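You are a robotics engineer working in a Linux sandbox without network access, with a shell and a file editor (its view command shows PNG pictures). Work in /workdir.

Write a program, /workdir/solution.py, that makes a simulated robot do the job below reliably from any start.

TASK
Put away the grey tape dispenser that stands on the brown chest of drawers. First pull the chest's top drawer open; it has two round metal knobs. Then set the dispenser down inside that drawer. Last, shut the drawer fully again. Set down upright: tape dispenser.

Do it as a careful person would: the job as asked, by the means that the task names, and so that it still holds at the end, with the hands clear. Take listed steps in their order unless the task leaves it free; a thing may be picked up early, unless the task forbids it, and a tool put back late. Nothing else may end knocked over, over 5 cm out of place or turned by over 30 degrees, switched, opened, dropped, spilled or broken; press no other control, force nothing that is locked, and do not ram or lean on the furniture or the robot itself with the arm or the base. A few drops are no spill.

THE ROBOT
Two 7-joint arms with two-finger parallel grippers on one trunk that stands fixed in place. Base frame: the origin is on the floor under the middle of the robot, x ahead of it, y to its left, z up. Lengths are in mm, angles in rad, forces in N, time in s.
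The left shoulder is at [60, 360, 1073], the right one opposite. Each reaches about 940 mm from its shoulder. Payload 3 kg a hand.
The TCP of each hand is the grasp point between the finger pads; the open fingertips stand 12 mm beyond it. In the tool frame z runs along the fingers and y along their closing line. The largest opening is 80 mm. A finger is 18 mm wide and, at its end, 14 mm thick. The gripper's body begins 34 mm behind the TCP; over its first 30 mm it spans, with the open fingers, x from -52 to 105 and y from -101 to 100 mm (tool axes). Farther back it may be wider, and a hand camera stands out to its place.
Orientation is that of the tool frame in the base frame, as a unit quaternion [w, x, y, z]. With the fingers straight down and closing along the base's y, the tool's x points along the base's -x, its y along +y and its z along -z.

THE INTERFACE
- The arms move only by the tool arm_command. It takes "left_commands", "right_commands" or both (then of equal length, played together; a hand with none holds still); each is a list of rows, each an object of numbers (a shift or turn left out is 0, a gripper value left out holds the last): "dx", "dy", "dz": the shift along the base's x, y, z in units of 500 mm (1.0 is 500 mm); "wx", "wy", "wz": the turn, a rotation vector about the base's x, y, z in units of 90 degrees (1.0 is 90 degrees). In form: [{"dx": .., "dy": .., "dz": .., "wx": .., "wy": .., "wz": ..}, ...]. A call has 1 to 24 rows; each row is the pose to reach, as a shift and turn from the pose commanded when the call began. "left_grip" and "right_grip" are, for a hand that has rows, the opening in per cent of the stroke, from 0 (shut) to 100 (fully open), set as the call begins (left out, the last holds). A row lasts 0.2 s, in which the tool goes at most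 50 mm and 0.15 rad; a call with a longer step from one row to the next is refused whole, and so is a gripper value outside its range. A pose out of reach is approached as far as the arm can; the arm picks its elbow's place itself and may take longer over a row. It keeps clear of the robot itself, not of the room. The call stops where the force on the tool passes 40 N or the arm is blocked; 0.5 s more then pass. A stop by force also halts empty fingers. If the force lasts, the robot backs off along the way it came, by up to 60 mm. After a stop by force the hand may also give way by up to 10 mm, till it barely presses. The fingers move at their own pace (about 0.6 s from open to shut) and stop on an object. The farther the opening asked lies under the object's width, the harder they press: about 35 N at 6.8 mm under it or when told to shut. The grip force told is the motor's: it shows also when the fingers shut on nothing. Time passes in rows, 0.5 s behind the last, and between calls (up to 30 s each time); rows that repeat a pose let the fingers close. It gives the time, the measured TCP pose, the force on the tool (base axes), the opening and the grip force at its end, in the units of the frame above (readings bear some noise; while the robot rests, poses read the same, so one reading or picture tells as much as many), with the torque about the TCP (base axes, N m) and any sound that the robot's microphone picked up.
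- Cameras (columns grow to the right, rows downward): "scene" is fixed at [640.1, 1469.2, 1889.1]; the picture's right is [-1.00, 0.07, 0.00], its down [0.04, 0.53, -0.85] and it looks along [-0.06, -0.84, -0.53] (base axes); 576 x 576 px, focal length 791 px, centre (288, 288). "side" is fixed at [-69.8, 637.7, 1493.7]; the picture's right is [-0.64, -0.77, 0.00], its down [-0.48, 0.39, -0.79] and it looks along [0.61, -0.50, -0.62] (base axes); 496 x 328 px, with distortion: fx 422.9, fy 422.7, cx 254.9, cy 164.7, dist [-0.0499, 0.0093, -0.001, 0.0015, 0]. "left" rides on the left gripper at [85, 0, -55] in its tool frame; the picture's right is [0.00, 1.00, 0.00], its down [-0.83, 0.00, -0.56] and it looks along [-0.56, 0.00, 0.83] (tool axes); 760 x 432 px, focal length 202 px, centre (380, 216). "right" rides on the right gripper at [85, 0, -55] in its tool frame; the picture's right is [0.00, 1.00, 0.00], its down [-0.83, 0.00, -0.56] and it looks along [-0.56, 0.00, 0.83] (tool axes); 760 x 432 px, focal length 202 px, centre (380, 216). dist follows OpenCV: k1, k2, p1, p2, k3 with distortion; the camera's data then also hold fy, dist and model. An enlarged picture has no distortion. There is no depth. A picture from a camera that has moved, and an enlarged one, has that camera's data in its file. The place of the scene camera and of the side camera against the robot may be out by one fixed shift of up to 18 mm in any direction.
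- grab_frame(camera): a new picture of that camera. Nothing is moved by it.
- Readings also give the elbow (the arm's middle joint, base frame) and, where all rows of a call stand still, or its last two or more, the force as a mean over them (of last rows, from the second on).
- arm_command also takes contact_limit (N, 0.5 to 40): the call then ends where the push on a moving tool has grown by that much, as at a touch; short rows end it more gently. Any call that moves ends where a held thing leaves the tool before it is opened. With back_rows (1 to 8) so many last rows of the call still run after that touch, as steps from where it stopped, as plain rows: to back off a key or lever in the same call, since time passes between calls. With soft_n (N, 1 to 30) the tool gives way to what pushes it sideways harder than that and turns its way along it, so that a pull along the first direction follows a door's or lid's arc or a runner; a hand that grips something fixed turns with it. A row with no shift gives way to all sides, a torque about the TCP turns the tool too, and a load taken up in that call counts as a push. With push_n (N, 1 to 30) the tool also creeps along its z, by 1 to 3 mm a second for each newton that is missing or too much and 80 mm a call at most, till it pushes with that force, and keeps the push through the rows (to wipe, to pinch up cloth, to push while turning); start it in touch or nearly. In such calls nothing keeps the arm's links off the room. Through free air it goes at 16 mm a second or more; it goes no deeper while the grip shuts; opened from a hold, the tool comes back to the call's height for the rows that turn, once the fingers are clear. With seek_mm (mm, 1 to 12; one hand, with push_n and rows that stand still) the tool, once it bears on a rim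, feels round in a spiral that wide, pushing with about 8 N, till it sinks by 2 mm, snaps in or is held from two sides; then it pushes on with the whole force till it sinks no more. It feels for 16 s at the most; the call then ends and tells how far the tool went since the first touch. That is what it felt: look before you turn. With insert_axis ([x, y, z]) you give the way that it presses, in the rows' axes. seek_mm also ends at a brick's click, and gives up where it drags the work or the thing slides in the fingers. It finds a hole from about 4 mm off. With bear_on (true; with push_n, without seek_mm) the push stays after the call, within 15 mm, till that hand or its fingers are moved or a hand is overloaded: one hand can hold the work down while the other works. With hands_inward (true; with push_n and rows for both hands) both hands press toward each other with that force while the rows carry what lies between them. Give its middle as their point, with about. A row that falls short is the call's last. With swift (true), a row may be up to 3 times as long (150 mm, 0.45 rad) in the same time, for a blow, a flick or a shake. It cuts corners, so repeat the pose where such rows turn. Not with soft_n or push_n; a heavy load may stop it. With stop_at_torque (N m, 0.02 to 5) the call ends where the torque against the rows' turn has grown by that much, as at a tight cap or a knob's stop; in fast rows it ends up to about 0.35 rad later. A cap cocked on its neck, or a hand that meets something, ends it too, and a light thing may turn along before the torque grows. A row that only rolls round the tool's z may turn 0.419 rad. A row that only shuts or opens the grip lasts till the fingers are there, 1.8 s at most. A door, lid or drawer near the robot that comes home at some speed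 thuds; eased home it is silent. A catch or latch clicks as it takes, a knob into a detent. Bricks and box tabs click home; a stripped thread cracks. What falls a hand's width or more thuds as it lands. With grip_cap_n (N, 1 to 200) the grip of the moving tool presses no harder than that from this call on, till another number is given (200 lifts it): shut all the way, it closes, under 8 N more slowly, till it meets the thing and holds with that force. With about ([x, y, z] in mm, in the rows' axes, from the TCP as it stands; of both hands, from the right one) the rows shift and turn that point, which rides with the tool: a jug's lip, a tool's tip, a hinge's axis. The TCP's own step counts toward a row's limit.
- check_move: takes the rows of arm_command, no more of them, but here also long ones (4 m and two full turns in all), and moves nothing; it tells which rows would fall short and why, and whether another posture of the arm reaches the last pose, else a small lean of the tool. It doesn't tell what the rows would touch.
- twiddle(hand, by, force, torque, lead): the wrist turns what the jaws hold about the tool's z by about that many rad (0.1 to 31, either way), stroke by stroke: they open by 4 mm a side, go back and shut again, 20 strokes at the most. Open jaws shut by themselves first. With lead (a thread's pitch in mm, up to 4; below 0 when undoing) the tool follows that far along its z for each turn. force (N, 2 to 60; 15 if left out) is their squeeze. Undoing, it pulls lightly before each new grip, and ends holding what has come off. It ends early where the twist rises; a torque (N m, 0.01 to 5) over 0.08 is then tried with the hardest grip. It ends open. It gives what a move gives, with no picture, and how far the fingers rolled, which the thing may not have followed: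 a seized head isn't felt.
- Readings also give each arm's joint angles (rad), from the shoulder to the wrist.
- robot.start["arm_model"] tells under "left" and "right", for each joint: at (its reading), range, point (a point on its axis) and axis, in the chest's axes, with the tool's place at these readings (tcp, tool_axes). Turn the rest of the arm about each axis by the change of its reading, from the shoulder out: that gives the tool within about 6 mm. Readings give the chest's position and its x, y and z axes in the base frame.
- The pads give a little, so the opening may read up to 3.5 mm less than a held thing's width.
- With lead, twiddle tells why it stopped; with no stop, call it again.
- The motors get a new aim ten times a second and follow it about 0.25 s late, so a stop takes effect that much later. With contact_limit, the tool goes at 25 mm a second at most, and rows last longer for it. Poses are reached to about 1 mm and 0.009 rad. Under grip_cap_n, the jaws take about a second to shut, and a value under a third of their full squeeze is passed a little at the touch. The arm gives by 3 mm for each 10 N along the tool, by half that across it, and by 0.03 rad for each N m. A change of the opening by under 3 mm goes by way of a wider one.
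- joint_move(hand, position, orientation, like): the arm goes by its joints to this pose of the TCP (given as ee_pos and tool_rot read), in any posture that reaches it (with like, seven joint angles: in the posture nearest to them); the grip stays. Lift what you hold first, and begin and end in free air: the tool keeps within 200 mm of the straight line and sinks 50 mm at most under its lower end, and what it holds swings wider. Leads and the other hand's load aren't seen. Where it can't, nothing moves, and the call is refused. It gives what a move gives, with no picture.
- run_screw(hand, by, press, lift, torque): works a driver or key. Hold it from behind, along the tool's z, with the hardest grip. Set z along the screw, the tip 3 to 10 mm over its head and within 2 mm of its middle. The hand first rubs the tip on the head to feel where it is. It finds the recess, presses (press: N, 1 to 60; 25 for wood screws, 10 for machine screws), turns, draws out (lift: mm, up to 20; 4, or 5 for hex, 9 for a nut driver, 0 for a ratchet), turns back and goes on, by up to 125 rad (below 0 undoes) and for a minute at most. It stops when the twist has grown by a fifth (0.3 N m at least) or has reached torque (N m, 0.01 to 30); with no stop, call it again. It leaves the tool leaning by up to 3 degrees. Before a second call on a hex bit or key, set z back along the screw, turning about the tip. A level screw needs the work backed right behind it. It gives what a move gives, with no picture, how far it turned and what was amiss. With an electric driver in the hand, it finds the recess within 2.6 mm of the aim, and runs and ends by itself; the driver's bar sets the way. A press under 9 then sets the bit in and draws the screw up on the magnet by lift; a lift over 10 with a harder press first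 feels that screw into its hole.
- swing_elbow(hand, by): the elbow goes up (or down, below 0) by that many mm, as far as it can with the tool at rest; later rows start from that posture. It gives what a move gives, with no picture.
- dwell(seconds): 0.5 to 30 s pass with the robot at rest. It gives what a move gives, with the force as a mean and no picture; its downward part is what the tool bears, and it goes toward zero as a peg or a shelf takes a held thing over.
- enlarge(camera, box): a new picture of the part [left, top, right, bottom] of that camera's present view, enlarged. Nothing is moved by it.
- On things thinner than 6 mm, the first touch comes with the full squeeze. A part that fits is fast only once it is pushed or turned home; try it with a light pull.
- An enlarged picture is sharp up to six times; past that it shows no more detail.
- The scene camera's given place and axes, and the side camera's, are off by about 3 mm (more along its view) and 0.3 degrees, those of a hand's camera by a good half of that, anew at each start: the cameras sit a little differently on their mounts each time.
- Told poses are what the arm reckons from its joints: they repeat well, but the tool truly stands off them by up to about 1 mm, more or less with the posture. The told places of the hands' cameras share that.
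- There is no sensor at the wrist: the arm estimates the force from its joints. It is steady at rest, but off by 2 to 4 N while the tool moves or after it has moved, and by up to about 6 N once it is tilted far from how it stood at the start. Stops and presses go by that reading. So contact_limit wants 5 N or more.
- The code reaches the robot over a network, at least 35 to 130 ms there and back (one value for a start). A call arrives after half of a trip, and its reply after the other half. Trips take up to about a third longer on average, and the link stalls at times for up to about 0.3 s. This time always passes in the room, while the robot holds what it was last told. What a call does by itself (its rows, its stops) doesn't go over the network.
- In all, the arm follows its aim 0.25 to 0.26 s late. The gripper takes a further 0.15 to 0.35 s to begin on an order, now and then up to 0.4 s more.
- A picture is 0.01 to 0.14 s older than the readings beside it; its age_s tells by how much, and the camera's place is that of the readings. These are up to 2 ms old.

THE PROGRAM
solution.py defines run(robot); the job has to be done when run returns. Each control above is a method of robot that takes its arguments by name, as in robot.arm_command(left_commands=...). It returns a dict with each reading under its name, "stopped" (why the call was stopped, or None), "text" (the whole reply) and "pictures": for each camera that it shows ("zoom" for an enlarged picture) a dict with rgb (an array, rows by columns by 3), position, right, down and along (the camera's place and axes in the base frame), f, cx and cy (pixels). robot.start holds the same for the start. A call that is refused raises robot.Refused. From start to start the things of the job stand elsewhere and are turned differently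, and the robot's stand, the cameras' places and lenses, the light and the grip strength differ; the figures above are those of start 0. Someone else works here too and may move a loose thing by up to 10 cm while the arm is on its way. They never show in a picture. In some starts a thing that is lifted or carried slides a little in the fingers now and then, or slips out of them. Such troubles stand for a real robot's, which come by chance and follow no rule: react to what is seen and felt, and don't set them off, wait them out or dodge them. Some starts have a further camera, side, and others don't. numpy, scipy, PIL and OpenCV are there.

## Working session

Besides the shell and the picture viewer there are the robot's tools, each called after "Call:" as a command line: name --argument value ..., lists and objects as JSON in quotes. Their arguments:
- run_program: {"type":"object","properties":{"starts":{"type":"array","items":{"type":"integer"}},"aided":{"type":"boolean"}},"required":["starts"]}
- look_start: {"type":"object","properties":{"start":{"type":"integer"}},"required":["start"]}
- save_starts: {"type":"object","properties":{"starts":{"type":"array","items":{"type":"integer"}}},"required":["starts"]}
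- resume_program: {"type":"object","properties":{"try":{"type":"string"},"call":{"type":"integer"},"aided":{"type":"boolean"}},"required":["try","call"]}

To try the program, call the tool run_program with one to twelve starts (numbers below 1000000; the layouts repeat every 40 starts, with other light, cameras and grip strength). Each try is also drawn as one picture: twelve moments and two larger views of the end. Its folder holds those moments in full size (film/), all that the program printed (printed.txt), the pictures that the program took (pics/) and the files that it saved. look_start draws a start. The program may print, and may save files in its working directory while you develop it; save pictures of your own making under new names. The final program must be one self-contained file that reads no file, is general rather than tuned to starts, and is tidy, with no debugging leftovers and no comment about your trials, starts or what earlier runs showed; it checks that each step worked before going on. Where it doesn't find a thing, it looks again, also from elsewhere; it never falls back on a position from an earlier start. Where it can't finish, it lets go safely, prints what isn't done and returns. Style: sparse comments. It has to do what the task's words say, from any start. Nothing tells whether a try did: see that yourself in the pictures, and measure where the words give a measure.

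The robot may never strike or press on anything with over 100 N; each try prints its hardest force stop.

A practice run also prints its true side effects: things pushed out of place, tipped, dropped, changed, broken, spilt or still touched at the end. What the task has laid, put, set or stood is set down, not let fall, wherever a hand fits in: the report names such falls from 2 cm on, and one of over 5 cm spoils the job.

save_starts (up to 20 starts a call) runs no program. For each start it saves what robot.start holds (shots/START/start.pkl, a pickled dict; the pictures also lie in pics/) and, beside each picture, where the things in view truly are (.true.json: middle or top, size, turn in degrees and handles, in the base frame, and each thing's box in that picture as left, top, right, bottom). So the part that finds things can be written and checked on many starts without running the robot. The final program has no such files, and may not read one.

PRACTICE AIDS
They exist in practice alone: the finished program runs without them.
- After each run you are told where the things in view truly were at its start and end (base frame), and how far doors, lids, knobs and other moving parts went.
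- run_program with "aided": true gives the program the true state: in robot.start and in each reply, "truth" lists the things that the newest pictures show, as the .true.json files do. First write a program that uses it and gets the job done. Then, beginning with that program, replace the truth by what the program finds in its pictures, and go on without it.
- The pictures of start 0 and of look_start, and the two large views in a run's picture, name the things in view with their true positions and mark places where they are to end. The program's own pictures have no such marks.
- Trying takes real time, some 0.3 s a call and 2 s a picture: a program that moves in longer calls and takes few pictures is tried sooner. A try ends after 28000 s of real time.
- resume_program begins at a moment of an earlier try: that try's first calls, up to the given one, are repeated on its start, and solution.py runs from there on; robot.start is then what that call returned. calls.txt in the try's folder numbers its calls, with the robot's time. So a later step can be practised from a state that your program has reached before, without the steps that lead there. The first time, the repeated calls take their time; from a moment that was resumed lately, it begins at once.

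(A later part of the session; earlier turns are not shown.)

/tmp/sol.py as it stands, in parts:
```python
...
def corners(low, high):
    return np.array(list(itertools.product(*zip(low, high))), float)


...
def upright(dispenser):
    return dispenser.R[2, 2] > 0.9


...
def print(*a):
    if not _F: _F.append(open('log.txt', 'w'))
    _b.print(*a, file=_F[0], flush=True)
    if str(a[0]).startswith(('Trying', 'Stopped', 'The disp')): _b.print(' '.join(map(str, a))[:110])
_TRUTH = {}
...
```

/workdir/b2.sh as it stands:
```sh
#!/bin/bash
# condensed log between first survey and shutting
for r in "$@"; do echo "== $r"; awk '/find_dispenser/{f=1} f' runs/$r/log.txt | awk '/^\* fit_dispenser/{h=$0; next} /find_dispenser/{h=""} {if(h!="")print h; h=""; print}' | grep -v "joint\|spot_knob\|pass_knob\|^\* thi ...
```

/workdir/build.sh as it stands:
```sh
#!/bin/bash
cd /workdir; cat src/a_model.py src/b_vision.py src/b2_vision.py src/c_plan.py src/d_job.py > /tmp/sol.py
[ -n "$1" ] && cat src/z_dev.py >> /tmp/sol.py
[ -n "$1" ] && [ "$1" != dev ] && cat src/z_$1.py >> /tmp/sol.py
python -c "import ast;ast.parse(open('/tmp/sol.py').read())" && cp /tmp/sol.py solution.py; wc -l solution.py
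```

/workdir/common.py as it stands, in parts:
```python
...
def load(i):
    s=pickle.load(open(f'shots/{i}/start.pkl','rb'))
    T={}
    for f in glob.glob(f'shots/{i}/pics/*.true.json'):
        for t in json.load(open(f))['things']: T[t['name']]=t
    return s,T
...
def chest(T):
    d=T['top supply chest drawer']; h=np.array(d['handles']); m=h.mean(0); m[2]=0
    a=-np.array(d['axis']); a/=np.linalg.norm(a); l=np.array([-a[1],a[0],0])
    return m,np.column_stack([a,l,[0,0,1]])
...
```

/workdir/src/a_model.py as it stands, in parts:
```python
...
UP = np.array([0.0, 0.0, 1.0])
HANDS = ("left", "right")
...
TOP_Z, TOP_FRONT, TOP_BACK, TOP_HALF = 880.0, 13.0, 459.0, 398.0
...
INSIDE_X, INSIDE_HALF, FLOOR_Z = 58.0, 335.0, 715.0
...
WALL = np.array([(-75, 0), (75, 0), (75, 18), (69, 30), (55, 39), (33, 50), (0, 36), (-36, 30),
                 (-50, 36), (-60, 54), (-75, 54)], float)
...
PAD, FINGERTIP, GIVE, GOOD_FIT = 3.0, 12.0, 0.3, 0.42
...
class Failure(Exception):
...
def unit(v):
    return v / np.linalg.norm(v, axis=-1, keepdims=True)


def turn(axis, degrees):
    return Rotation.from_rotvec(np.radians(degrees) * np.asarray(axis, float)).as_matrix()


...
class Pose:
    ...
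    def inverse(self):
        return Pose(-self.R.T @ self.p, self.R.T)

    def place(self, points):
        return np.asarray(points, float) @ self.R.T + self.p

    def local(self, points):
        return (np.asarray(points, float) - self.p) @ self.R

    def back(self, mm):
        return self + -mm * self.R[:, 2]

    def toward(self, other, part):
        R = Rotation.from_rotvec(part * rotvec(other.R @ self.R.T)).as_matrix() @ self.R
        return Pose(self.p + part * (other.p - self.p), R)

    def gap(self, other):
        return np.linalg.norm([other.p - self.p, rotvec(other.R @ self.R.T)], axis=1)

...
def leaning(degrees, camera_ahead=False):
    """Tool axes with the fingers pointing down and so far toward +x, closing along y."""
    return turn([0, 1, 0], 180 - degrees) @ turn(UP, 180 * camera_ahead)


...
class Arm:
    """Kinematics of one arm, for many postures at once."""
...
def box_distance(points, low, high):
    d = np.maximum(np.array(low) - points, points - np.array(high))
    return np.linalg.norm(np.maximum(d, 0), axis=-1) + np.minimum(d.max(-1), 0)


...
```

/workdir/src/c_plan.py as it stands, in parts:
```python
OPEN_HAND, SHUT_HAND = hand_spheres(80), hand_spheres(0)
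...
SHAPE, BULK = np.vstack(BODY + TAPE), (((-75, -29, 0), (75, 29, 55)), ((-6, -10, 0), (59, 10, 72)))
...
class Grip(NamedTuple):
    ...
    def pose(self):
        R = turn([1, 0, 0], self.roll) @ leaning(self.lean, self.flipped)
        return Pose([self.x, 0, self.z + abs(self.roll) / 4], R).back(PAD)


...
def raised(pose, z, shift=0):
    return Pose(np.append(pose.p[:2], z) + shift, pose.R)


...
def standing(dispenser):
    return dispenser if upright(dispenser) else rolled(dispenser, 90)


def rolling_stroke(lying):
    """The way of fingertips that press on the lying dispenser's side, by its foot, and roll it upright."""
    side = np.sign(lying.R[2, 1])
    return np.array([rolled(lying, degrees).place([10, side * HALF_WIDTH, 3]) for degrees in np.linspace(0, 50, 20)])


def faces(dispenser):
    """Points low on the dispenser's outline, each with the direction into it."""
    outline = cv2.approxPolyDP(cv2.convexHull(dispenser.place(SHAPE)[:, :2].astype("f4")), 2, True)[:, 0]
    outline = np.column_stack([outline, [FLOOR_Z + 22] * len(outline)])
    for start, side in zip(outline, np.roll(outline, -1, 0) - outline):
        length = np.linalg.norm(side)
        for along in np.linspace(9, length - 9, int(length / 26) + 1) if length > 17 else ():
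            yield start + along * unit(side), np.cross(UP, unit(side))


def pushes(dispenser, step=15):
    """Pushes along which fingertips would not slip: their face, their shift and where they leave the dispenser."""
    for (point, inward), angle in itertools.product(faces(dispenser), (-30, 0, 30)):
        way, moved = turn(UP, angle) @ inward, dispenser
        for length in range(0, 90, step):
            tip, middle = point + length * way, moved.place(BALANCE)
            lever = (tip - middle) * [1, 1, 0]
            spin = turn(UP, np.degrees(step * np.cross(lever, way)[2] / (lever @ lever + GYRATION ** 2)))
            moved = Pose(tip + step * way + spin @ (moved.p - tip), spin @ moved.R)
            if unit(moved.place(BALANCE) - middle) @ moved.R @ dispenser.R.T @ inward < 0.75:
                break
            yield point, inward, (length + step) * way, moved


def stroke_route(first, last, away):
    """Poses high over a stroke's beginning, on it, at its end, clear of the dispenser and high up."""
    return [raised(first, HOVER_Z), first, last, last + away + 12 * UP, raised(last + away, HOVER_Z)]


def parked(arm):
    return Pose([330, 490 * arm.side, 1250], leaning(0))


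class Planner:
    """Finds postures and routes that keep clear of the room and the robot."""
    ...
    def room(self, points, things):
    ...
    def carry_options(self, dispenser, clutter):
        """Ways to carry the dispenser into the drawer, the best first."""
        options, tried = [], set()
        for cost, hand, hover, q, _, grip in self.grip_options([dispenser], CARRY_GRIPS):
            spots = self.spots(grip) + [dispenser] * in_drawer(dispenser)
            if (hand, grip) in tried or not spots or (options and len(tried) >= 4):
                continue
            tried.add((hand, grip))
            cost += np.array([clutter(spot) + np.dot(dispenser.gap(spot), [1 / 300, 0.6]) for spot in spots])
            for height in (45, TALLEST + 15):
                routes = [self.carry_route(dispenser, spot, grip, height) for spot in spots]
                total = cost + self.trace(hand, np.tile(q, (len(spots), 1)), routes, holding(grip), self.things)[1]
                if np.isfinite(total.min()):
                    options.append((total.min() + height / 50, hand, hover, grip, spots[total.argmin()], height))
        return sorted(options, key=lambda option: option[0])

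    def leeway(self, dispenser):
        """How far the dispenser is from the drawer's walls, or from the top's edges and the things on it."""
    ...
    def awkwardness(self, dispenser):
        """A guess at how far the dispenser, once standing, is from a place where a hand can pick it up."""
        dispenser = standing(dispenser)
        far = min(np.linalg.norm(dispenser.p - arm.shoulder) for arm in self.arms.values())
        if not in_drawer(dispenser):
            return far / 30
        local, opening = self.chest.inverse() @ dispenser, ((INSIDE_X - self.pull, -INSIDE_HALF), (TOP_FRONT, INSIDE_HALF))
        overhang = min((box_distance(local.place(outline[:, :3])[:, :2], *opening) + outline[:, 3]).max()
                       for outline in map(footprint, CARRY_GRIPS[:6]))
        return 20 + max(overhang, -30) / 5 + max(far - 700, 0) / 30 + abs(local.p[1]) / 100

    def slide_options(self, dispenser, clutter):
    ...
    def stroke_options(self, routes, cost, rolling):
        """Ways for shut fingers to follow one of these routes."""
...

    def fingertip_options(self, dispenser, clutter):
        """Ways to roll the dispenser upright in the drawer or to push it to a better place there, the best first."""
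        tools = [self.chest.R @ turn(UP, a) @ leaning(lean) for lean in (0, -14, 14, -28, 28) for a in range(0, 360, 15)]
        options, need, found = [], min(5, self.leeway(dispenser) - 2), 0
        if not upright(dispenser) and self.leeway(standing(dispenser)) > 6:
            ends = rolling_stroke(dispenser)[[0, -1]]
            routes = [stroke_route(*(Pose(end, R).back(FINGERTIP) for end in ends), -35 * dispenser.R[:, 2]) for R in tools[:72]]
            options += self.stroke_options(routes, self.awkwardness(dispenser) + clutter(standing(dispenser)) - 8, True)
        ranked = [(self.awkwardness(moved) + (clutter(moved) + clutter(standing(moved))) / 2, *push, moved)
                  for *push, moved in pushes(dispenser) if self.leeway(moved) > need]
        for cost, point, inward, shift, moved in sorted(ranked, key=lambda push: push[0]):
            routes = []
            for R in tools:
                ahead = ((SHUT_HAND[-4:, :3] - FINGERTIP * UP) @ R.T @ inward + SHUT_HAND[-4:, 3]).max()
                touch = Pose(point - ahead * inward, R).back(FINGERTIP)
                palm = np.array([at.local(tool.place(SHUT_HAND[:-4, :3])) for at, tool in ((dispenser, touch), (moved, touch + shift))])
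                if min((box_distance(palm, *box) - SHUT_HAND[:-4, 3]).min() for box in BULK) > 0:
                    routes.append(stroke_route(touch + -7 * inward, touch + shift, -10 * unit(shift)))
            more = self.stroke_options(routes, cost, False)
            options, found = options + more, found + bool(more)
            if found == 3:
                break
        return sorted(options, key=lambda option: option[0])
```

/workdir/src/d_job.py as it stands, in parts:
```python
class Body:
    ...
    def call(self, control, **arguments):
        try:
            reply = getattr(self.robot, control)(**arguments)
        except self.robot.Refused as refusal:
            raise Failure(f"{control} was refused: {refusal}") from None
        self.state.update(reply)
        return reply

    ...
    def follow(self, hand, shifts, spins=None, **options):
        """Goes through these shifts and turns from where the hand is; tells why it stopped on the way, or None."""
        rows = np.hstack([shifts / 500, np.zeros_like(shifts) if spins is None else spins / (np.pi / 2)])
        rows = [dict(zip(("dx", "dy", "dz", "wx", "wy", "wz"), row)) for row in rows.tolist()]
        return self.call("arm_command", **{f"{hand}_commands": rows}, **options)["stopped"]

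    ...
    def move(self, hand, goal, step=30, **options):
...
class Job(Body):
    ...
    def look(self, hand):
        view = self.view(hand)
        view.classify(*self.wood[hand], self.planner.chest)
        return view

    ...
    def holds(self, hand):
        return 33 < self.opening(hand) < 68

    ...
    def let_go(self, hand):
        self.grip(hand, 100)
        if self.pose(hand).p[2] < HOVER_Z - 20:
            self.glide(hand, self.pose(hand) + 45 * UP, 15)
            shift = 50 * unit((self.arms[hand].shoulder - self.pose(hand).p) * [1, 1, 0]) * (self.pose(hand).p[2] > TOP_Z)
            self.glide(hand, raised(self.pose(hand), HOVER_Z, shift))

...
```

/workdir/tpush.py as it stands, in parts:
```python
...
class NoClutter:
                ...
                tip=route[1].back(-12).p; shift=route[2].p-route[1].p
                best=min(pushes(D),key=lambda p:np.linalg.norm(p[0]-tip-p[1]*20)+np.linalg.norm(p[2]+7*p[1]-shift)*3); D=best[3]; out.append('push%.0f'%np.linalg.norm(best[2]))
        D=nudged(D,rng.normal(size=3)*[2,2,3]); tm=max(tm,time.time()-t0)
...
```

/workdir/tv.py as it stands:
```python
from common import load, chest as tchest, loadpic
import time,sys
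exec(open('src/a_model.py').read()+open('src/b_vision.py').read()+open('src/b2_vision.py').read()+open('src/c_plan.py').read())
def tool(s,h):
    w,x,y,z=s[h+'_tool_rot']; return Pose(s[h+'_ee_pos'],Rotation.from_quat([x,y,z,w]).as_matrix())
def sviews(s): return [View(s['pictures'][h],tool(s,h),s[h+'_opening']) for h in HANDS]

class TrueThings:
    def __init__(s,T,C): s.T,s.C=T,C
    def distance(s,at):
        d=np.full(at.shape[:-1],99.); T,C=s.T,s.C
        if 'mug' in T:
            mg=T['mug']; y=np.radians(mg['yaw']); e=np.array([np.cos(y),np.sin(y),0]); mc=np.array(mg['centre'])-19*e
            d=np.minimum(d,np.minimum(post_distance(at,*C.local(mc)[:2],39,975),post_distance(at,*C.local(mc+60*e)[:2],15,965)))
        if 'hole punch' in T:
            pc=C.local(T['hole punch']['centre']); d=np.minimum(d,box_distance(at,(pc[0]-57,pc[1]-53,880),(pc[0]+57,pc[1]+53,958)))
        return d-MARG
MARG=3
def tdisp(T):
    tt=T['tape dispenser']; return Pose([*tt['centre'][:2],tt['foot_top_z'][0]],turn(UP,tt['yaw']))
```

```bash
cd /workdir && cat > tpush2.py <<'E'
from tv import *
np.set_printoptions(suppress=True,linewidth=200,precision=0)
exec(open('tpush.py').read().split('class NoClutter')[1].split('seed=')[0].join(['class NoClutter','']))
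cases=[(35,335,0,-88,-251,-172),(12,335,0,-134,-282,-8),(32,300,0,-130,-255,141),(17,335,-1,-174,-250,19),(28,335,-1,-70,-197,45),(34,260,1,-76,-105,75),(29,280,-1,-49,236,29)]
for n,pull,side,x,y,hd in cases:
    s,T=load(n); C=Pose(*tchest(T)); P=Planner({h:Arm(s,h) for h in HANDS},C); P.pull=pull; P.things=TrueThings(T,C); cl=NoClutter(C,pull)
    D=C@Pose([x,y,FLOOR_Z],turn(UP,hd))@(Pose([0,36*side,29],turn([side,0,0],90)) if side else Pose([0,0,0],np.eye(3)))
    print('lay',n,side,x,y,hd,'awk %.1f'%P.awkwardness(D),'world',D.p[:2],'far',[round(np.linalg.norm(D.p-a.shoulder)) for a in P.arms.values()])
    tools = [C.R @ turn(UP, a) @ leaning(lean) for lean in (0, -14, 14, -28, 28) for a in range(0, 360, 15)]
    need=min(5,P.leeway(D)-2)
    ranked = [(P.awkwardness(moved) + (cl(moved) + cl(standing(moved))) / 2, *push, moved) for *push, moved in pushes(D) if P.leeway(moved) > need]
    seen=set()
    for cost, point, inward, shift, moved in sorted(ranked, key=lambda push: push[0]):
        key=tuple(np.round(point))
        if key in seen: continue
        seen.add(key); routes=[]
        for R in tools:
            ahead = ((SHUT_HAND[-4:, :3] - FINGERTIP * UP) @ R.T @ inward + SHUT_HAND[-4:, 3]).max()
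            touch = Pose(point - ahead * inward, R).back(FINGERTIP)
            palm = np.array([at.local(tool.place(SHUT_HAND[:-4, :3])) for at, tool in ((D, touch), (moved, touch + shift))])
            if min((box_distance(palm, *box) - SHUT_HAND[:-4, 3]).min() for box in BULK) > 0:
                routes.append(stroke_route(touch + -7 * inward, touch + shift, -10 * unit(shift)))
        tool = np.array([[pose.place(SHUT_HAND[:, :3]) for pose in route] for route in routes])
        c=(P.room(tool,P.things)-SHUT_HAND[:,3]).min((1,2)); o=P.stroke_options(routes,cost,False)
        print('   %.1f'%cost,D.local(point),shift@C.R,'routes',len(routes),'clear',(c>3).sum(),'best %.0f'%c.max(),'ik',len(o),'->',C.local(moved.place([0,0,36]))[:2],round((C.inverse()@moved).heading))
        if len(seen)>=7: break
E
timeout 500 python tpush2.py
```

```text
lay 35 0 -88 -251 -172 awk 32.6 world [ 847. -357.] far [1123, 865]
   18.6 [-13.  29.  22.] [-55.  71.   0.] routes 46 clear 0 best -13 ik 0 -> [-141. -179.] -176
   19.1 [-40.  29.  22.] [-55.  71.   0.] routes 46 clear 0 best -23 ik 0 -> [-149. -198.] -150
   20.6 [13. 29. 22.] [-13.  89.   0.] routes 38 clear 0 best -14 ik 0 -> [ -91. -166.] 170
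   21.9 [40. 29. 22.] [-13.  89.   0.] routes 22 clear 0 best -28 ik 0 -> [ -87. -191.] 149
   22.9 [-66.  29.  22.] [-8. 59.  0.] routes 57 clear 0 best -35 ik 0 -> [ -98. -225.] -145
   23.6 [66. 29. 22.] [-8. 59.  0.] routes 36 clear 0 best -27 ik 0 -> [ -86. -224.] 161
   25.7 [-75.  20.  22.] [-83.  34.   0.] routes 93 clear 0 best -39 ik 0 -> [-171. -237.] -158
lay 12 0 -134 -282 -8 awk 42.0 world [ 943. -376.] far [1204, 953]
   21.9 [ 13. -29.  22.] [-34.  83.   0.] routes 39 clear 0 best -26 ik 0 -> [-165. -198.] -12
   23.1 [-13. -29.  22.] [13. 89.  0.] routes 42 clear 0 best -42 ik 0 -> [-114. -200.] -26
   23.3 [ 40. -29.  22.] [13. 89.  0.] routes 22 clear 0 best -45 ik 0 -> [-135. -222.] 31
   23.8 [-40. -29.  22.] [13. 89.  0.] routes 39 clear 0 best -43 ik 0 -> [-116. -225.] -47
   32.0 [-66. -29.  22.] [ 8. 59.  0.] routes 57 clear 0 best -44 ik 0 -> [-124. -256.] -35
   32.7 [ 66. -29.  22.] [ 8. 59.  0.] routes 36 clear 0 best -44 ik 0 -> [-136. -255.] 19
   34.8 [75.  0. 22.] [-59.  46.   0.] routes 54 clear 0 best -34 ik 0 -> [-192. -263.] 13
lay 32 0 -130 -255 141 awk 22.4 world [ 455. -255.] far [814, 543]
   15.7 [-13.  29.  22.] [14. 89.  0.] routes 49 clear 0 best -17 ik 0 -> [-114. -167.] 137
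   15.9 [-40.  29.  22.] [12. 74.  0.] routes 50 clear 0 best -28 ik 0 -> [-132. -187.] 159
   16.1 [13. 29. 22.] [38. 47.  0.] routes 42 clear 0 best -21 ik 0 -> [ -90. -214.] 130
   17.3 [40. 29. 22.] [38. 47.  0.] routes 31 clear 0 best -29 ik 0 -> [ -98. -229.] 116
   18.9 [66. 29. 22.] [38. 47.  0.] routes 40 clear 0 best -26 ik 0 -> [-109. -238.] 114
   19.6 [-75.  20.  22.] [-11.  28.   0.] routes 96 clear 0 best -31 ik 0 -> [-145. -230.] 145
   20.4 [-66.  29.  22.] [19. 23.  0.] routes 64 clear 0 best -29 ik 0 -> [-125. -241.] 154
lay 17 -1 -174 -250 19 awk 36.9 world [ 473. -534.] far [1038, 556]
   18.5 [-13.   7.  -0.] [17. 88.  0.] routes 102 clear 0 best -10 ik 0 -> [-156. -162.] 18
   20.4 [40.  7. -0.] [-24.  71.   0.] routes 95 clear 2 best 7 ik 0 -> [-202. -209.] 52
   24.0 [13.  7. -0.] [ 9. 44.  0.] routes 101 clear 0 best -12 ik 0 -> [-172. -213.] 33
   25.0 [66.  7. -0.] [-20.  57.   0.] routes 97 clear 2 best 15 ik 0 -> [-191. -229.] 47
   25.4 [-40.   7.  -0.] [17. 88.  0.] routes 97 clear 0 best -21 ik 0 -> [-138. -178.] -8
   27.2 [-75.   7.   9.] [ 88. -17.   0.] routes 105 clear 0 best -37 ik 0 -> [-122. -242.] 52
   28.5 [-75.   7.  27.] [ 74. -14.   0.] routes 106 clear 0 best -37 ik 0 -> [-115. -244.] 38
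lay 28 -1 -70 -197 45 awk 37.6 world [ 893. -341.] far [1137, 896]
   21.6 [13.  7.  0.] [-87.  23.   0.] routes 102 clear 0 best -7 ik 0 -> [-157. -174.] 46
   21.7 [-13.   7.   0.] [-64.  64.   0.] routes 100 clear 0 best -5 ik 0 -> [-121. -130.] 26
   25.8 [-40.   7.   0.] [-53.  53.   0.] routes 96 clear 0 best 3 ik 0 -> [ -95. -154.] 12
   27.9 [40.  7.  0.] [-87.  23.   0.] routes 97 clear 0 best -25 ik 0 -> [-150. -198.] 72
   30.3 [-66.   7.   0.] [-42.  42.   0.] routes 98 clear 1 best 4 ik 0 -> [ -81. -173.] 17
   32.8 [75.  7.  9.] [-87. -23.   0.] routes 107 clear 0 best -24 ik 0 -> [-142. -242.] 64
   35.6 [71.  7. 26.] [-22. -21.   0.] routes 109 clear 2 best 5 ik 0 -> [ -91. -219.] 46
lay 34 1 -76 -105 75 awk 27.6 world [ 424. -146.] far [705, 536]
   17.0 [66. -7. -0.] [ 58. -16.   0.] routes 97 clear 0 best -7 ik 0 -> [ -54. -120.] 47
   17.5 [40. -7. -0.] [ 72. -19.   0.] routes 95 clear 0 best -15 ik 0 -> [ -33. -130.] 42
   19.9 [13. -7. -0.] [43. 12.  0.] routes 99 clear 1 best 3 ik 8 -> [ -39. -100.] 61
   20.7 [-75.  -7.   9.] [23. 87.  0.] routes 108 clear 7 best 15 ik 117 -> [-42. -27.] 65
   21.1 [-13.  -7.   0.] [43. 12.  0.] routes 103 clear 0 best 2 ik 0 -> [-33. -93.] 75
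   21.4 [-40.  -7.   0.] [58. 16.  0.] routes 101 clear 0 best -6 ik 0 -> [-28. -78.] 91
   22.4 [75. -7.  9.] [ 23. -87.   0.] routes 107 clear 9 best 16 ik 104 -> [ -79. -190.] 56
lay 29 -1 -49 236 29 awk 31.4 world [503. 155.] far [589, 755]
   18.2 [75.  7.  9.] [-46. -77.   0.] routes 105 clear 0 best -44 ik 0 -> [-90. 203.] -4
   19.2 [71.  7. 26.] [-48. -76.   0.] routes 106 clear 0 best -39 ik 0 -> [-102.  189.] 5
   20.6 [60.  7. 45.] [-48. -76.   0.] routes 108 clear 0 best -40 ik 0 -> [-102.  167.] 21
   22.6 [-40.   7.   0.] [-36.  66.   0.] routes 96 clear 6 best 17 ik 22 -> [-61. 284.] -4
   22.8 [13.  7. -0.] [-51.  31.   0.] routes 102 clear 0 best 2 ik 0 -> [-101.  267.] 29
   23.3 [-13.   7.   0.] [-39.  23.   0.] routes 101 clear 7 best 20 ik 5 -> [-78. 259.] 15
   24.3 [40.  7. -0.] [-51.  31.   0.] routes 99 clear 0 best -39 ik 0 -> [-102.  252.] 45
```

```bash
cd /workdir && python - <<'E'
p='src/c_plan.py'; s=open(p).read()
a=s.index('    def fingertip_options(self')
s=s[:a]+'''    def fingertip_options(self, dispenser, clutter):
        """Ways to roll the dispenser upright in the drawer or to push it to a better place there, the best first."""
        tools = [self.chest.R @ turn(UP, a) @ leaning(lean) for lean in (0, -14, 14, -28, 28) for a in range(0, 360, 15)]
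        options, need, found = [], min(5, self.leeway(dispenser) - 2), 0
        if not upright(dispenser) and self.leeway(standing(dispenser)) > 6:
            ends = rolling_stroke(dispenser)[[0, -1]]
            routes = [stroke_route(*(Pose(end, R).back(FINGERTIP) for end in ends), -35 * dispenser.R[:, 2]) for R in tools]
            options += self.stroke_options(routes, self.awkwardness(dispenser) + clutter(standing(dispenser)) - 15, True)
        ranked = [(self.awkwardness(moved) + (clutter(moved) + clutter(standing(moved))) / 2 + 60 / np.linalg.norm(shift),
                   point, inward, shift, moved) for point, inward, shift, moved in pushes(dispenser) if self.leeway(moved) > need]
        for cost, *push in sorted(ranked, key=lambda push: push[0]):
            more = self.stroke_options(push_routes(dispenser, *push, tools), cost, False)
            options, found = options + more, found + bool(more)
            if found == 3:
                break
        return sorted(options, key=lambda option: option[0])
'''
s=s.replace('''def parked(arm):''','''def push_routes(dispenser, point, inward, shift, moved, tools):
    """Routes for a push, with those of the tool's axes at which only the fingers touch the dispenser."""
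    palm, fingers, routes = SHUT_HAND[:-4], SHUT_HAND[-4:], []
    for R in tools:
        ahead = ((fingers[:, :3] - FINGERTIP * UP) @ R.T @ inward + fingers[:, 3]).max()
        touch = Pose(point - ahead * inward, R).back(FINGERTIP)
        at = np.array([dispenser.local(touch.place(palm[:, :3])), moved.local(touch.place(palm[:, :3]) + shift)])
        if min((box_distance(at, *box) - palm[:, 3]).min() for box in BULK) > 0:
            routes.append(stroke_route(touch + -7 * inward, touch + shift, -10 * unit(shift)))
    return routes


def parked(arm):''')
a=s.index('def faces(dispenser):'); b=s.index('def pushes(')
s=s[:a]+'''def faces(dispenser):
    """Points on the dispenser's outline for fingertips to push at, each with the direction into it."""
    outline = cv2.approxPolyDP(cv2.convexHull(dispenser.place(SHAPE)[:, :2].astype("f4")), 2, True)[:, 0]
    outline = np.column_stack([outline, [FLOOR_Z] * len(outline)])
    for start, side in zip(outline, np.roll(outline, -1, 0) - outline):
        length = np.linalg.norm(side)
        for along in np.linspace(9, length - 9, int(length / 26) + 1) if length > 17 else ():
            point = start + along * unit(side)
            top = np.interp(dispenser.local(point)[0], *WALL[:1:-1].T) if upright(dispenser) else 48
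            yield point + max(top - 12, 20) * UP, np.cross(UP, unit(side))


'''+s[b:]
s=s.replace('''        return 20 + max(overhang, -30) / 5 + max(far - 700, 0) / 30 + abs(local.p[1]) / 100
''','''        return 20 + max(overhang, -30) / 5 + max(far - 700, 0) / 30 + abs(local.p[1]) / 100 + hidden / 5
''')
s=s.replace('''        dispenser = standing(dispenser)
        far = min(''','''        hidden = max(self.chest.local(dispenser.place(SHAPE))[:, 0].max() + 30, 0)
        dispenser = standing(dispenser)
        far = min(''')
s=s.replace('''            cost += np.array([clutter(spot) + np.dot(dispenser.gap(spot), [1 / 300, 0.6]) for spot in spots])
''','''            cost += np.array([clutter(spot) + np.dot(dispenser.gap(spot), [1 / 300, 0.6]) + (self.chest.local(spot.p)[1] / 200) ** 2
                              for spot in spots])
''')
open(p,'w').write(s)
p='tpush.py'; s=open(p).read()
s=s.replace("np.linalg.norm(p[0]-tip-p[1]*20)","np.linalg.norm((p[0]-tip-p[1]*20)[:2])")
open(p,'w').write(s)
E
./build.sh dev; python -c "
from tv import *
print(WALL[:1:-1])"; (timeout 560 python tpush.py 0 30 > /tmp/p1.txt 2>&1 &) ; timeout 560 python tpush.py 100 30 | grep -v "[0-9] OK\|open OK\|open roll OK"; sleep 10; cat /tmp/p1.txt | grep -v "[0-9] OK\|open OK\|open roll OK"; wc -l /tmp/p1.txt
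```

```text
1348 solution.py
[[-75.  54.]
 [-60.  54.]
 [-50.  36.]
 [-36.  30.]
 [  0.  36.]
 [ 33.  50.]
 [ 55.  39.]
 [ 69.  30.]
 [ 75.  18.]]
100 lay 30 L-1[ -42. -155.] hd15 push45 roll OK | max 4s
102 lay 17 U[-153.  150.] hd107 open slide OK | max 3s
104 lay 28 L-1[ -35. -197.] hd45 open push60 push15 push15 push15 push15 push15 push15 push15 push15 | max 7s
108 lay 0 L-1[-139. -253.] hd126 push30 roll OK | max 5s
109 lay 22 L-1[-23. 108.] hd119 open push60 push90 roll OK | max 14s
114 lay 6 U[-157. -225.] hd114 open push30 push15 push15 push15 push15 STUCK | max 4s
115 lay 25 L+1[-42. -10.] hd-64 open push90 roll OK | max 5s
116 lay 9 U[-20. 226.] hd-18 open slide OK | max 2s
118 lay 15 L-1[ -15. -162.] hd78 open push75 push15 push15 push15 push15 push15 push15 push15 push15 | max 6s
119 lay 17 L-1[-31. 147.] hd52 open push90 roll OK | max 9s
122 lay 34 L+1[ -76. -105.] hd75 push90 push30 push45 push30 push15 roll OK | max 6s
123 lay 0 L+1[-115.  206.] hd100 push60 push45 push60 push45 push45 push75 roll OK | max 6s
124 lay 35 L+1[-27. 232.] hd-91 open push15 push15 push15 push15 push15 push15 push15 push15 push15 | max 9s
125 lay 18 L-1[-51. -98.] hd65 open push90 roll OK | max 3s
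126 lay 12 U[ -99. -282.] hd-8 open push15 STUCK | max 5s
128 lay 28 L-1[-52. -73.] hd145 open push90 roll OK | max 12s
129 lay 22 L+1[-122.  199.] hd129 open push60 roll OK | max 4s
1 lay 18 L-1[ -14. -238.] hd-18 open push60 push15 push15 push15 push15 push15 roll OK | max 6s
3 lay 32 U[-130. -255.] hd141 push15 push15 push15 STUCK | max 7s
4 lay 29 L-1[-49. 236.] hd29 push75 roll OK | max 4s
6 lay 17 L-1[-139. -250.] hd19 open push15 push30 push15 push15 push15 STUCK | max 7s
7 lay 37 L-1[-18. 122.] hd81 open push90 push90 push75 roll OK | max 5s
8 lay 28 U[ -11. -138.] hd-76 open slide OK | max 2s
9 lay 16 L-1[-103.  170.] hd-29 open push90 roll OK | max 12s
10 lay 31 L-1[-73. 152.] hd54 open roll slide OK | max 3s
13 lay 35 L-1[-22. 142.] hd94 open push90 push90 roll OK | max 4s
14 lay 6 L+1[-61.  81.] hd-50 open push75 roll OK | max 13s
17 lay 29 L-1[-77.  -2.] hd133 push90 push90 push45 roll OK | max 4s
18 lay 35 L+1[-133. -160.] hd30 open push60 roll OK | max 6s
20 lay 35 U[ -53. -251.] hd-172 open push15 push15 push15 push15 push15 push15 push15 STUCK | max 8s
22 lay 30 U[-11. 165.] hd-59 push30 slide OK | max 5s
24 lay 15 L-1[-129.  148.] hd-104 open push90 roll OK | max 5s
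26 lay 34 L+1[-46.  42.] hd61 push45 push75 push30 push90 roll OK | max 4s
27 lay 0 L-1[-108.  197.] hd109 push45 push30 push15 push30 push15 STUCK | max 7s
28 lay 26 L-1[-19. 116.] hd12 open push90 roll OK | max 10s
29 lay 37 U[-49. -24.] hd95 open slide OK | max 3s
30 /tmp/p1.txt
```

```bash
cd /workdir && cat > src/z_drop.py <<'E'


# ---- practice harness: opens the fingers while crossing the top's edge
_bring = Job.bring
_RNG = np.random.default_rng(int(_tm.time() * 1000) % 100000)
_DROPS = [2]
def _b2(self, hand, way, end):
    if _DROPS[0] <= 0: return _bring(self, hand, way, end)
    _DROPS[0] -= 1
    C = self.planner.chest
    t = _TRUTH['tape dispenser']; D = Pose([*t['centre'][:2], t['foot_top_z'][0]], turn(UP, t['yaw']))
    G = D.inverse() @ self.pose(hand)
    D = raised(D, TOP_Z + 45)
    self.move(hand, D @ G, 18)
    if self.holds(hand):
        goal = raised(end @ G.inverse(), TOP_Z + 45)
        if C.local(D.p)[0] > 0: D = D.toward(goal, 0.5)
        reach = (C.local(D.place(corners((-75, -29, 0), (75, 29, 0))))[:, 0].max() - C.local(D.p)[0])
        part = _RNG.uniform(0, 1.3)
        D = D + C.R[:, 0] * (TOP_FRONT - part * reach - C.local(D.p)[0] + 12)
        self.move(hand, D @ G, 25)
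        self.follow(hand, -np.arange(1, 5)[:, None] * 14 * C.R[:, 0], **{f'{hand}_grip': 100}); self.call('dwell', seconds=1.0)
        self.let_go(hand); self.look(hand)
        t = _TRUTH['tape dispenser']
        print('Trying DROP hd %.0f part %.2f of %.0f ->' % ((C.inverse() @ D).heading, part, reach), np.round(C.local(t['centre'])), 'tilt', t['tilt'], t['foot_top_z'], 'yaw %.0f' % (t['yaw'] - C.heading))
    raise Failure('dropped')
Job.bring = _b2
E
./build.sh drop
```

```text
1375 solution.py
```

Call:
run_program --starts '[2,4,15,19,34]' --aided true

```text
start 2: the program ran to its end; ended at 565 s after 300 calls; force stops 0; side effects: dispenser tipped; dispenser was dropped, not set down; tape dispenser was let fall 16 cm into its place; picture: runs/028_start2/film.png
truly, at the start (base frame, mm): top supply chest drawer middle [755.0, -100.0, 749.0], slid to 0.0 (shut 0.0, open 343.0); tape dispenser middle [751.0, -163.0, 916.0], turned -33.0 degrees; mug middle [747.0, 131.0, 927.0], turned -160.0 degrees; hole punch lever middle [920.0, 0.0, 938.0], turned to -0.0 degrees (shut 0.0, open 16.0); hole punch middle [920.0, 10.0, 899.0], turned 0.0 degrees
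truly, at the end (base frame, mm): top supply chest drawer middle [455.0, -100.0, 749.0], slid to 299.9 (shut 0.0, open 343.0); tape dispenser middle [553.0, -66.0, 790.0], turned -163.0 degrees; top supply chest drawer inside top [516.0, -100.0, 715.0], turned -90.0 degrees; mug middle [747.0, 131.0, 927.0], turned -160.0 degrees; hole punch lever middle [920.0, 0.0, 938.0], turned to -0.0 degrees (shut 0.0, open 16.0); hole punch middle [920.0, 10.0, 899.0], turned 0.0 degrees; pencil middle [361.0, -45.0, 726.0], turned -92.0 degrees; pencil middle [361.0, -46.0, 719.0], turned -92.0 degrees; folded cleaning cloth middle [827.0, -370.0, 890.0], turned -90.0 degrees; pencil middle [346.0, -44.0, 719.0], turned -93.0 degrees
truly, parts that move: top supply chest drawer slides from 0 (shut) to 343 (open) mm: 0 at the start, 0 to 299.9 on the way, 299.9 at the end; hole punch lever turns from 0 (shut) to 16 (open) degrees: -0 at the start, -0 to -0 on the way, -0 at the end; second supply chest drawer slides from 0 (shut) to 343 (open) mm: 0 at the start, 0 to 0 on the way, 0 at the end
Trying DROP hd -32 part 0.13 of 79 -> [-31.  33. 790.] tilt 90 [715.0, 865.0] yaw -163
Trying again: dropped
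Trying again: the dispenser was not found
Trying again: the dispenser was not found
Trying again: the dispenser was not found
Trying again: the dispenser was not found
Trying again: the dispenser was not found
Trying again: the dispenser was not found
Trying again: the dispenser was not found
Trying again: the dispenser was not found
Trying again: the dispenser was not found
Trying again: the dispenser was not found
Trying again: the dispenser was not found
Trying again: the dispenser was not found
Trying again: the dispenser was not found
Trying again: the dispenser was not found
Trying again: the dispenser was not found
Trying again: the dispenser was not found
Trying again: the dispenser was not found
Trying again: the dispenser was not found
Trying again: the dispenser was not found
Stopped: the dispenser could not be set down in the drawer. Not done: set the dispenser down in it, shut the d

start 4: the program ran to its end; ended at 549 s after 313 calls; force stops 0; side effects: dispenser tipped; dispenser was dropped, not set down; tape dispenser was let fall 20 cm into its place; picture: runs/028_start4/film.png
truly, at the start (base frame, mm): top supply chest drawer middle [817.0, 110.0, 749.0], slid to 0.0 (shut 0.0, open 343.0); tape dispenser middle [878.0, 44.0, 916.0], turned -139.0 degrees; mug middle [608.0, 307.0, 927.0], turned -115.0 degrees; hole punch lever middle [823.0, 337.0, 938.0], turned to -0.0 degrees (shut 0.0, open 16.0); hole punch middle [815.0, 344.0, 899.0], turned 45.0 degrees
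truly, at the end (base frame, mm): top supply chest drawer middle [588.0, -120.0, 749.0], slid to 324.3 (shut 0.0, open 343.0); tape dispenser middle [688.0, -130.0, 744.0], turned 136.0 degrees; top supply chest drawer inside top [631.0, -77.0, 715.0], turned -45.0 degrees; folded cleaning cloth middle [1059.0, -31.0, 890.0], turned -45.0 degrees; pencil middle [483.0, -147.0, 726.0], turned -47.0 degrees; mug middle [608.0, 307.0, 927.0], turned -115.0 degrees; hole punch lever middle [823.0, 337.0, 938.0], turned to -0.0 degrees (shut 0.0, open 16.0)
truly, parts that move: top supply chest drawer slides from 0 (shut) to 343 (open) mm: 0 at the start, 0 to 324.3 on the way, 324.3 at the end; hole punch lever turns from 0 (shut) to 16 (open) degrees: -0 at the start, -0 to -0 on the way, -0 at the end; second supply chest drawer slides from 0 (shut) to 343 (open) mm: 0 at the start, 0 to 0 on the way, 0 at the end
Trying DROP hd -159 part 0.17 of 80 -> [ -49. -183.  751.] tilt 0 [715.0, 787.0] yaw 58
Trying again: dropped
Trying DROP hd 57 part 0.93 of 65 -> [-91. -76. 744.] tilt 90 [715.0, 773.0] yaw 91
Trying again: dropped
Trying again: the dispenser is not where it should be
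Trying again: the dispenser is not where it should be
Trying again: the dispenser is not where it should be
Trying again: the dispenser is not where it should be
Trying again: the dispenser is not where it should be
Trying again: the dispenser is not where it should be
Trying again: the dispenser is not where it should be
Trying again: the dispenser is not where it should be
Trying again: the dispenser is not where it should be
Trying again: the dispenser is not where it should be
Trying again: the dispenser is not where it should be
Trying again: the dispenser is not where it should be
Trying again: the dispenser is not where it should be
Trying again: the dispenser is not where it should be
Trying again: the dispenser is not where it should be
Trying again: the dispenser is not where it should be
Stopped: the dispenser could not be set down in the drawer. Not done: set the dispenser down in it, shut the d

start 15: the program ran to its end; ended at 579 s after 304 calls; force stops 0; side effects: dispenser tipped; dispenser was dropped, not set down; tape dispenser was let fall 19 cm into its place; picture: runs/028_start15/film.png
truly, at the start (base frame, mm): top supply chest drawer middle [888.0, 39.0, 749.0], slid to 0.0 (shut 0.0, open 343.0); tape dispenser middle [851.0, -38.0, 916.0], turned -19.0 degrees; mug middle [690.0, 225.0, 927.0], turned -115.0 degrees; hole punch lever middle [905.0, 255.0, 938.0], turned to -0.0 degrees (shut 0.0, open 16.0); hole punch middle [897.0, 262.0, 899.0], turned 45.0 degrees
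truly, at the end (base frame, mm): top supply chest drawer middle [675.0, -173.0, 749.0], slid to 300.3 (shut 0.0, open 343.0); tape dispenser middle [452.0, 1.0, 751.0], turned 46.0 degrees; top supply chest drawer inside top [718.0, -130.0, 715.0], turned -45.0 degrees; mug middle [690.0, 225.0, 927.0], turned -115.0 degrees; hole punch lever middle [905.0, 255.0, 938.0], turned to -0.0 degrees (shut 0.0, open 16.0)
truly, parts that move: top supply chest drawer slides from 0 (shut) to 343 (open) mm: 0 at the start, 0 to 300.3 on the way, 300.3 at the end; hole punch lever turns from 0 (shut) to 16 (open) degrees: -0 at the start, -0 to -0 on the way, -0 at the end; second supply chest drawer slides from 0 (shut) to 343 (open) mm: 0 at the start, 0 to 0 on the way, 0 at the end
Trying again: the dispenser is not where it should be
Trying DROP hd -54 part 0.41 of 67 -> [-103.  226.  751.] tilt 0 [715.0, 787.0] yaw 126
Trying again: dropped
Trying DROP hd 126 part 0.11 of 67 -> [-169.  283.  751.] tilt 180 [715.0, 788.0] yaw 1
Trying again: dropped
Trying again: the dispenser was not found
Trying again: the dispenser was not found
Trying again: the dispenser was not found
Trying again: the dispenser was not found
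Trying again: the dispenser was not found
Trying again: the dispenser was not found
Trying again: the dispenser was not found
Trying again: the dispenser was not found
Trying again: the dispenser was not found
Trying again: the dispenser was not found
Trying again: the dispenser was not found
Trying again: the dispenser was not found
Trying again: the dispenser was not found
Trying again: the dispenser was not found
Trying again: the dispenser was not found
Stopped: the dispenser could not be set down in the drawer. Not done: set the dispenser down in it, shut the d

start 19: the program ran to its end; ended at 228 s after 130 calls; force stops 0; side effects: dispenser was dropped, not set down; tape dispenser was let fall 18 cm into its place; picture: runs/028_start19/film.png
truly, at the start (base frame, mm): top supply chest drawer middle [650.0, 605.0, 749.0], slid to 0.0 (shut 0.0, open 343.0); tape dispenser middle [638.0, 521.0, 916.0], turned 152.0 degrees; mug middle [330.0, 567.0, 927.0], turned -70.0 degrees; hole punch lever middle [460.0, 740.0, 938.0], turned to -0.0 degrees (shut 0.0, open 16.0); hole punch middle [450.0, 740.0, 899.0], turned 90.0 degrees
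truly, at the end (base frame, mm): top supply chest drawer middle [650.0, 605.0, 749.0], slid to -0.0 (shut 0.0, open 343.0); tape dispenser middle [650.0, 632.0, 751.0], turned -60.0 degrees; mug middle [330.0, 567.0, 927.0], turned -70.0 degrees; hole punch lever middle [460.0, 740.0, 938.0], turned to -0.0 degrees (shut 0.0, open 16.0); hole punch middle [450.0, 740.0, 899.0], turned 90.0 degrees
truly, parts that move: top supply chest drawer slides from 0 (shut) to 343 (open) mm: 0 at the start, 0 to 300.8 on the way, -0 at the end; hole punch lever turns from 0 (shut) to 16 (open) degrees: -0 at the start, -0 to -0 on the way, -0 at the end; second supply chest drawer slides from 0 (shut) to 343 (open) mm: 0 at the start, 0 to 0 on the way, 0 at the end
Trying DROP hd 61 part 1.19 of 62 -> [-77. -29. 751.] tilt 0 [715.0, 787.0] yaw 60
Trying again: dropped
Trying DROP hd 60 part 0.28 of 62 -> [-124. -158.  751.] tilt 0 [715.0, 787.0] yaw -145
Trying again: dropped
The dispenser stands in the top drawer, and the drawer is shut.

start 34: the program ran to its end; ended at 877 s after 404 calls; force stops 0; side effects: dispenser tipped; dispenser was dropped, not set down; tape dispenser was let fall 20 cm into its place; picture: runs/028_start34/film.png
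truly, at the start (base frame, mm): top supply chest drawer middle [705.0, -50.0, 749.0], slid to 0.0 (shut 0.0, open 343.0); tape dispenser middle [605.0, -132.0, 916.0], turned -169.0 degrees; mug middle [697.0, 239.0, 927.0], turned -160.0 degrees; folded cleaning cloth middle [777.0, -320.0, 890.0], turned -90.0 degrees; hole punch lever middle [870.0, 109.0, 938.0], turned to -0.0 degrees (shut 0.0, open 16.0); hole punch middle [870.0, 119.0, 899.0], turned 0.0 degrees
truly, at the end (base frame, mm): top supply chest drawer middle [442.0, -50.0, 749.0], slid to 263.1 (shut 0.0, open 343.0); tape dispenser middle [391.0, 47.0, 744.0], turned 126.0 degrees; top supply chest drawer inside top [503.0, -50.0, 715.0], turned -90.0 degrees; mug middle [697.0, 239.0, 927.0], turned -160.0 degrees; marker pen middle [345.0, 212.0, 723.0], turned -86.0 degrees; pencil middle [343.0, 15.0, 719.0], turned -91.0 degrees; pencil middle [352.0, 1.0, 719.0], turned -89.0 degrees; pencil middle [333.0, 6.0, 719.0], turned -91.0 degrees
truly, parts that move: top supply chest drawer slides from 0 (shut) to 343 (open) mm: 0 at the start, 0 to 263.1 on the way, 263.1 at the end; hole punch lever turns from 0 (shut) to 16 (open) degrees: -0 at the start, -0 to -0 on the way, -0 at the end; second supply chest drawer slides from 0 (shut) to 343 (open) mm: 0 at the start, 0 to 0 on the way, 0 at the end
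Trying DROP hd -152 part 0.70 of 80 -> [-66.  69. 751.] tilt 0 [715.0, 787.0] yaw -51
Trying again: dropped
Trying again: the dispenser is not where it should be
Trying DROP hd -10 part 0.30 of 79 -> [-144.   99.  744.] tilt 90 [715.0, 773.0] yaw 126
Trying again: dropped
Trying again: the dispenser is not where it should be
Trying again: the dispenser is not where it should be
Trying again: the dispenser is not where it should be
Trying again: the dispenser is not where it should be
Trying again: the dispenser is not where it should be
Trying again: the dispenser is not where it should be
Trying again: the dispenser is not where it should be
Trying again: the dispenser is not where it should be
Trying again: the dispenser is not where it should be
Trying again: the dispenser is not where it should be
Trying again: the dispenser is not where it should be
Trying again: the dispenser is not where it should be
Trying again: the dispenser is not where it should be
Stopped: the dispenser could not be set down in the drawer. Not done: set the dispenser down in it, shut the d
```

```bash
cd /workdir && grep -c thud runs/01[0-3]_*/log.txt runs/02[5-7]_*/log.txt | grep -v ":0"; for r in $(grep -l thud runs/01[0-3]_*/log.txt); do echo $r; grep -B2 -A8 thud $r | cut -c1-110 | grep -v "joint\|fit_disp" | head -9; done; echo; ./b2.sh 028_start19 | grep -v "arm_c" | cut -c1-150 | head -40
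```

```text
runs/013_start35/log.txt:1
runs/027_start34/log.txt:1
runs/013_start35/log.txt
  131.9 arm_c r [ 669.9 -189.4  965.9] F [-1.   1.5 -6.5] op 57.8 q [ 0.3  0.4  0.   1.9 -0.   0.9 -1.3]    
  134.9 arm_c r [ 670.1 -188.9  831.5] F [-1.4  0.7 -1.8] op 0.0 q [ 0.2  0.6  0.   1.9 -0.   0.7 -1.3]   stop
     TEXT ['heard: thud', 'stopped in row 13 (right hand): the held thing left the tool; the commanded pose is
  136.6 arm_c r [ 670.  -189.   832.2] F [-1.5  0.  -0.3] op 79.9 q [ 0.2  0.6  0.   1.9 -0.   0.7 -1.3]  {'ri
  138.2 arm_c r [ 670.1 -189.2  877.1] F [-0.6  0.8 -1.6] op 79.9 q [ 0.2  0.5  0.   1.9 -0.   0.7 -1.3]    
  140.8 arm_c r [ 669.4 -188.6 1060.5] F [-0.4  1.  -2.3] op 79.9 q [ 0.2  0.3  0.1  1.7 -0.   1.1 -1.3]    
Trying again: the right hand stayed 56 mm from its goal (stopped in row 13 (right hand): the held thing left t
  142.7 view#18 right ([676.0, -183.0, 751.0], -90.0, 0, [715.0, 787.0])
  145.8 view#19 right ([676.0, -183.0, 751.0], -90.0, 0, [715.0, 787.0])

== 028_start19
* find_dispenser (<[636.3 522.8 880. ] 151.1>, 0.81) 1.0s
  55.5 view#10 left ([638.0, 521.0, 916.0], 152.0, 0, [880.0, 952.0])
* find_dispenser (<[636.9 521.8 880. ] 151.0>, 0.79) 1.4s
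* carry_options (8, (2.24, left, Grip(lean=0, x=10, z=38, flipped=True, roll=0), <[719.6 314.9 715. ] 149.9>, 45)) 7.3s
  68.8 view#11 left ([638.0, 521.0, 916.0], 152.0, 0, [880.0, 952.0])
* fit_dispenser (<[637.5 522.6 880. ] 151.1>, 0.79) 0.1s
  71.4 view#12 left ([638.0, 521.0, 916.0], 152.0, 0, [880.0, 952.0])
* fit_dispenser (<[636.2 522.5 880. ] 151.7>, 0.82) 0.1s
     TEXT ['heard: thud']
  84.4 dwell r [ 330.3 -490.3 1250. ] F [ 0.  -0.2  0.1] op 80.0 T0    
  88.0 view#13 left ([679.0, 357.0, 751.0], 150.0, 0, [715.0, 787.0])
Trying DROP hd 61 part 1.19 of 62 -> [-77. -29. 751.] tilt 0 [715.0, 787.0] yaw 60
Trying again: dropped
  92.9 view#14 left ([679.0, 357.0, 751.0], 150.0, 0, [715.0, 787.0])
  96.5 view#15 left ([679.0, 357.0, 751.0], 150.0, 0, [715.0, 787.0])
* find_dispenser (<[676.9 358.4 715. ] 149.9>, 0.78) 0.9s
  101.0 view#16 left ([679.0, 357.0, 751.0], 150.0, 0, [715.0, 787.0])
* find_dispenser (<[677.6 357.5 715. ] 150.4>, 0.78) 1.2s
* carry_options (4, (6.16, left, Grip(lean=25, x=10, z=39, flipped=True, roll=0), <[649.7 334.6 715. ] 149.9>, 45)) 2.9s
  108.7 view#17 left ([679.0, 357.0, 751.0], 150.0, 0, [715.0, 787.0])
* fit_dispenser (<[678.  359.2 715. ] 149.9>, 0.78) 0.0s
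  115.5 view#18 left ([679.0, 357.0, 751.0], 150.0, 0, [715.0, 787.0])
* fit_dispenser (<[677.8 358.2 715. ] 150.4>, 0.85) 0.1s
     TEXT ['heard: thud']
  131.6 dwell r [ 330.3 -490.2 1250. ] F [ 0.  -0.4 -0.1] op 80.0 T0    
  135.2 view#19 left ([808.0, 310.0, 751.0], -55.0, 0, [715.0, 787.0])
Trying DROP hd 60 part 0.28 of 62 -> [-124. -158.  751.] tilt 0 [715.0, 787.0] yaw -145
Trying again: dropped
  140.1 view#20 left ([808.0, 310.0, 751.0], -55.0, 0, [715.0, 787.0])
  143.7 view#21 left ([808.0, 310.0, 751.0], -55.0, 0, [715.0, 787.0])
* find_dispenser (<[807.2 311.  715. ] -54.4>, 0.78) 0.9s
  149.1 view#22 left ([808.0, 310.0, 751.0], -55.0, 0, [715.0, 787.0])
* find_dispenser (<[807.3 311.1 715. ] -54.5>, 0.78) 1.3s
* carry_options (8, (3.84, left, Grip(lean=0, x=10, z=38, flipped=False, roll=0), <[649.7 332.8 715. ] -60.1>, 45)) 6.0s
  162.1 view#23 left ([808.0, 310.0, 751.0], -55.0, 0, [715.0, 787.0])
* fit_dispenser (<[809.2 312.3 715. ] -54.5>, 0.80) 0.0s
  168.7 view#24 left ([808.0, 310.0, 751.0], -55.0, 0, [715.0, 787.0])
* fit_dispenser (<[807.9 311.8 715. ] -54.7>, 0.85) 0.1s
  190.2 view#25 left ([650.0, 331.0, 751.0], -60.0, 0, [715.0, 787.0])
```

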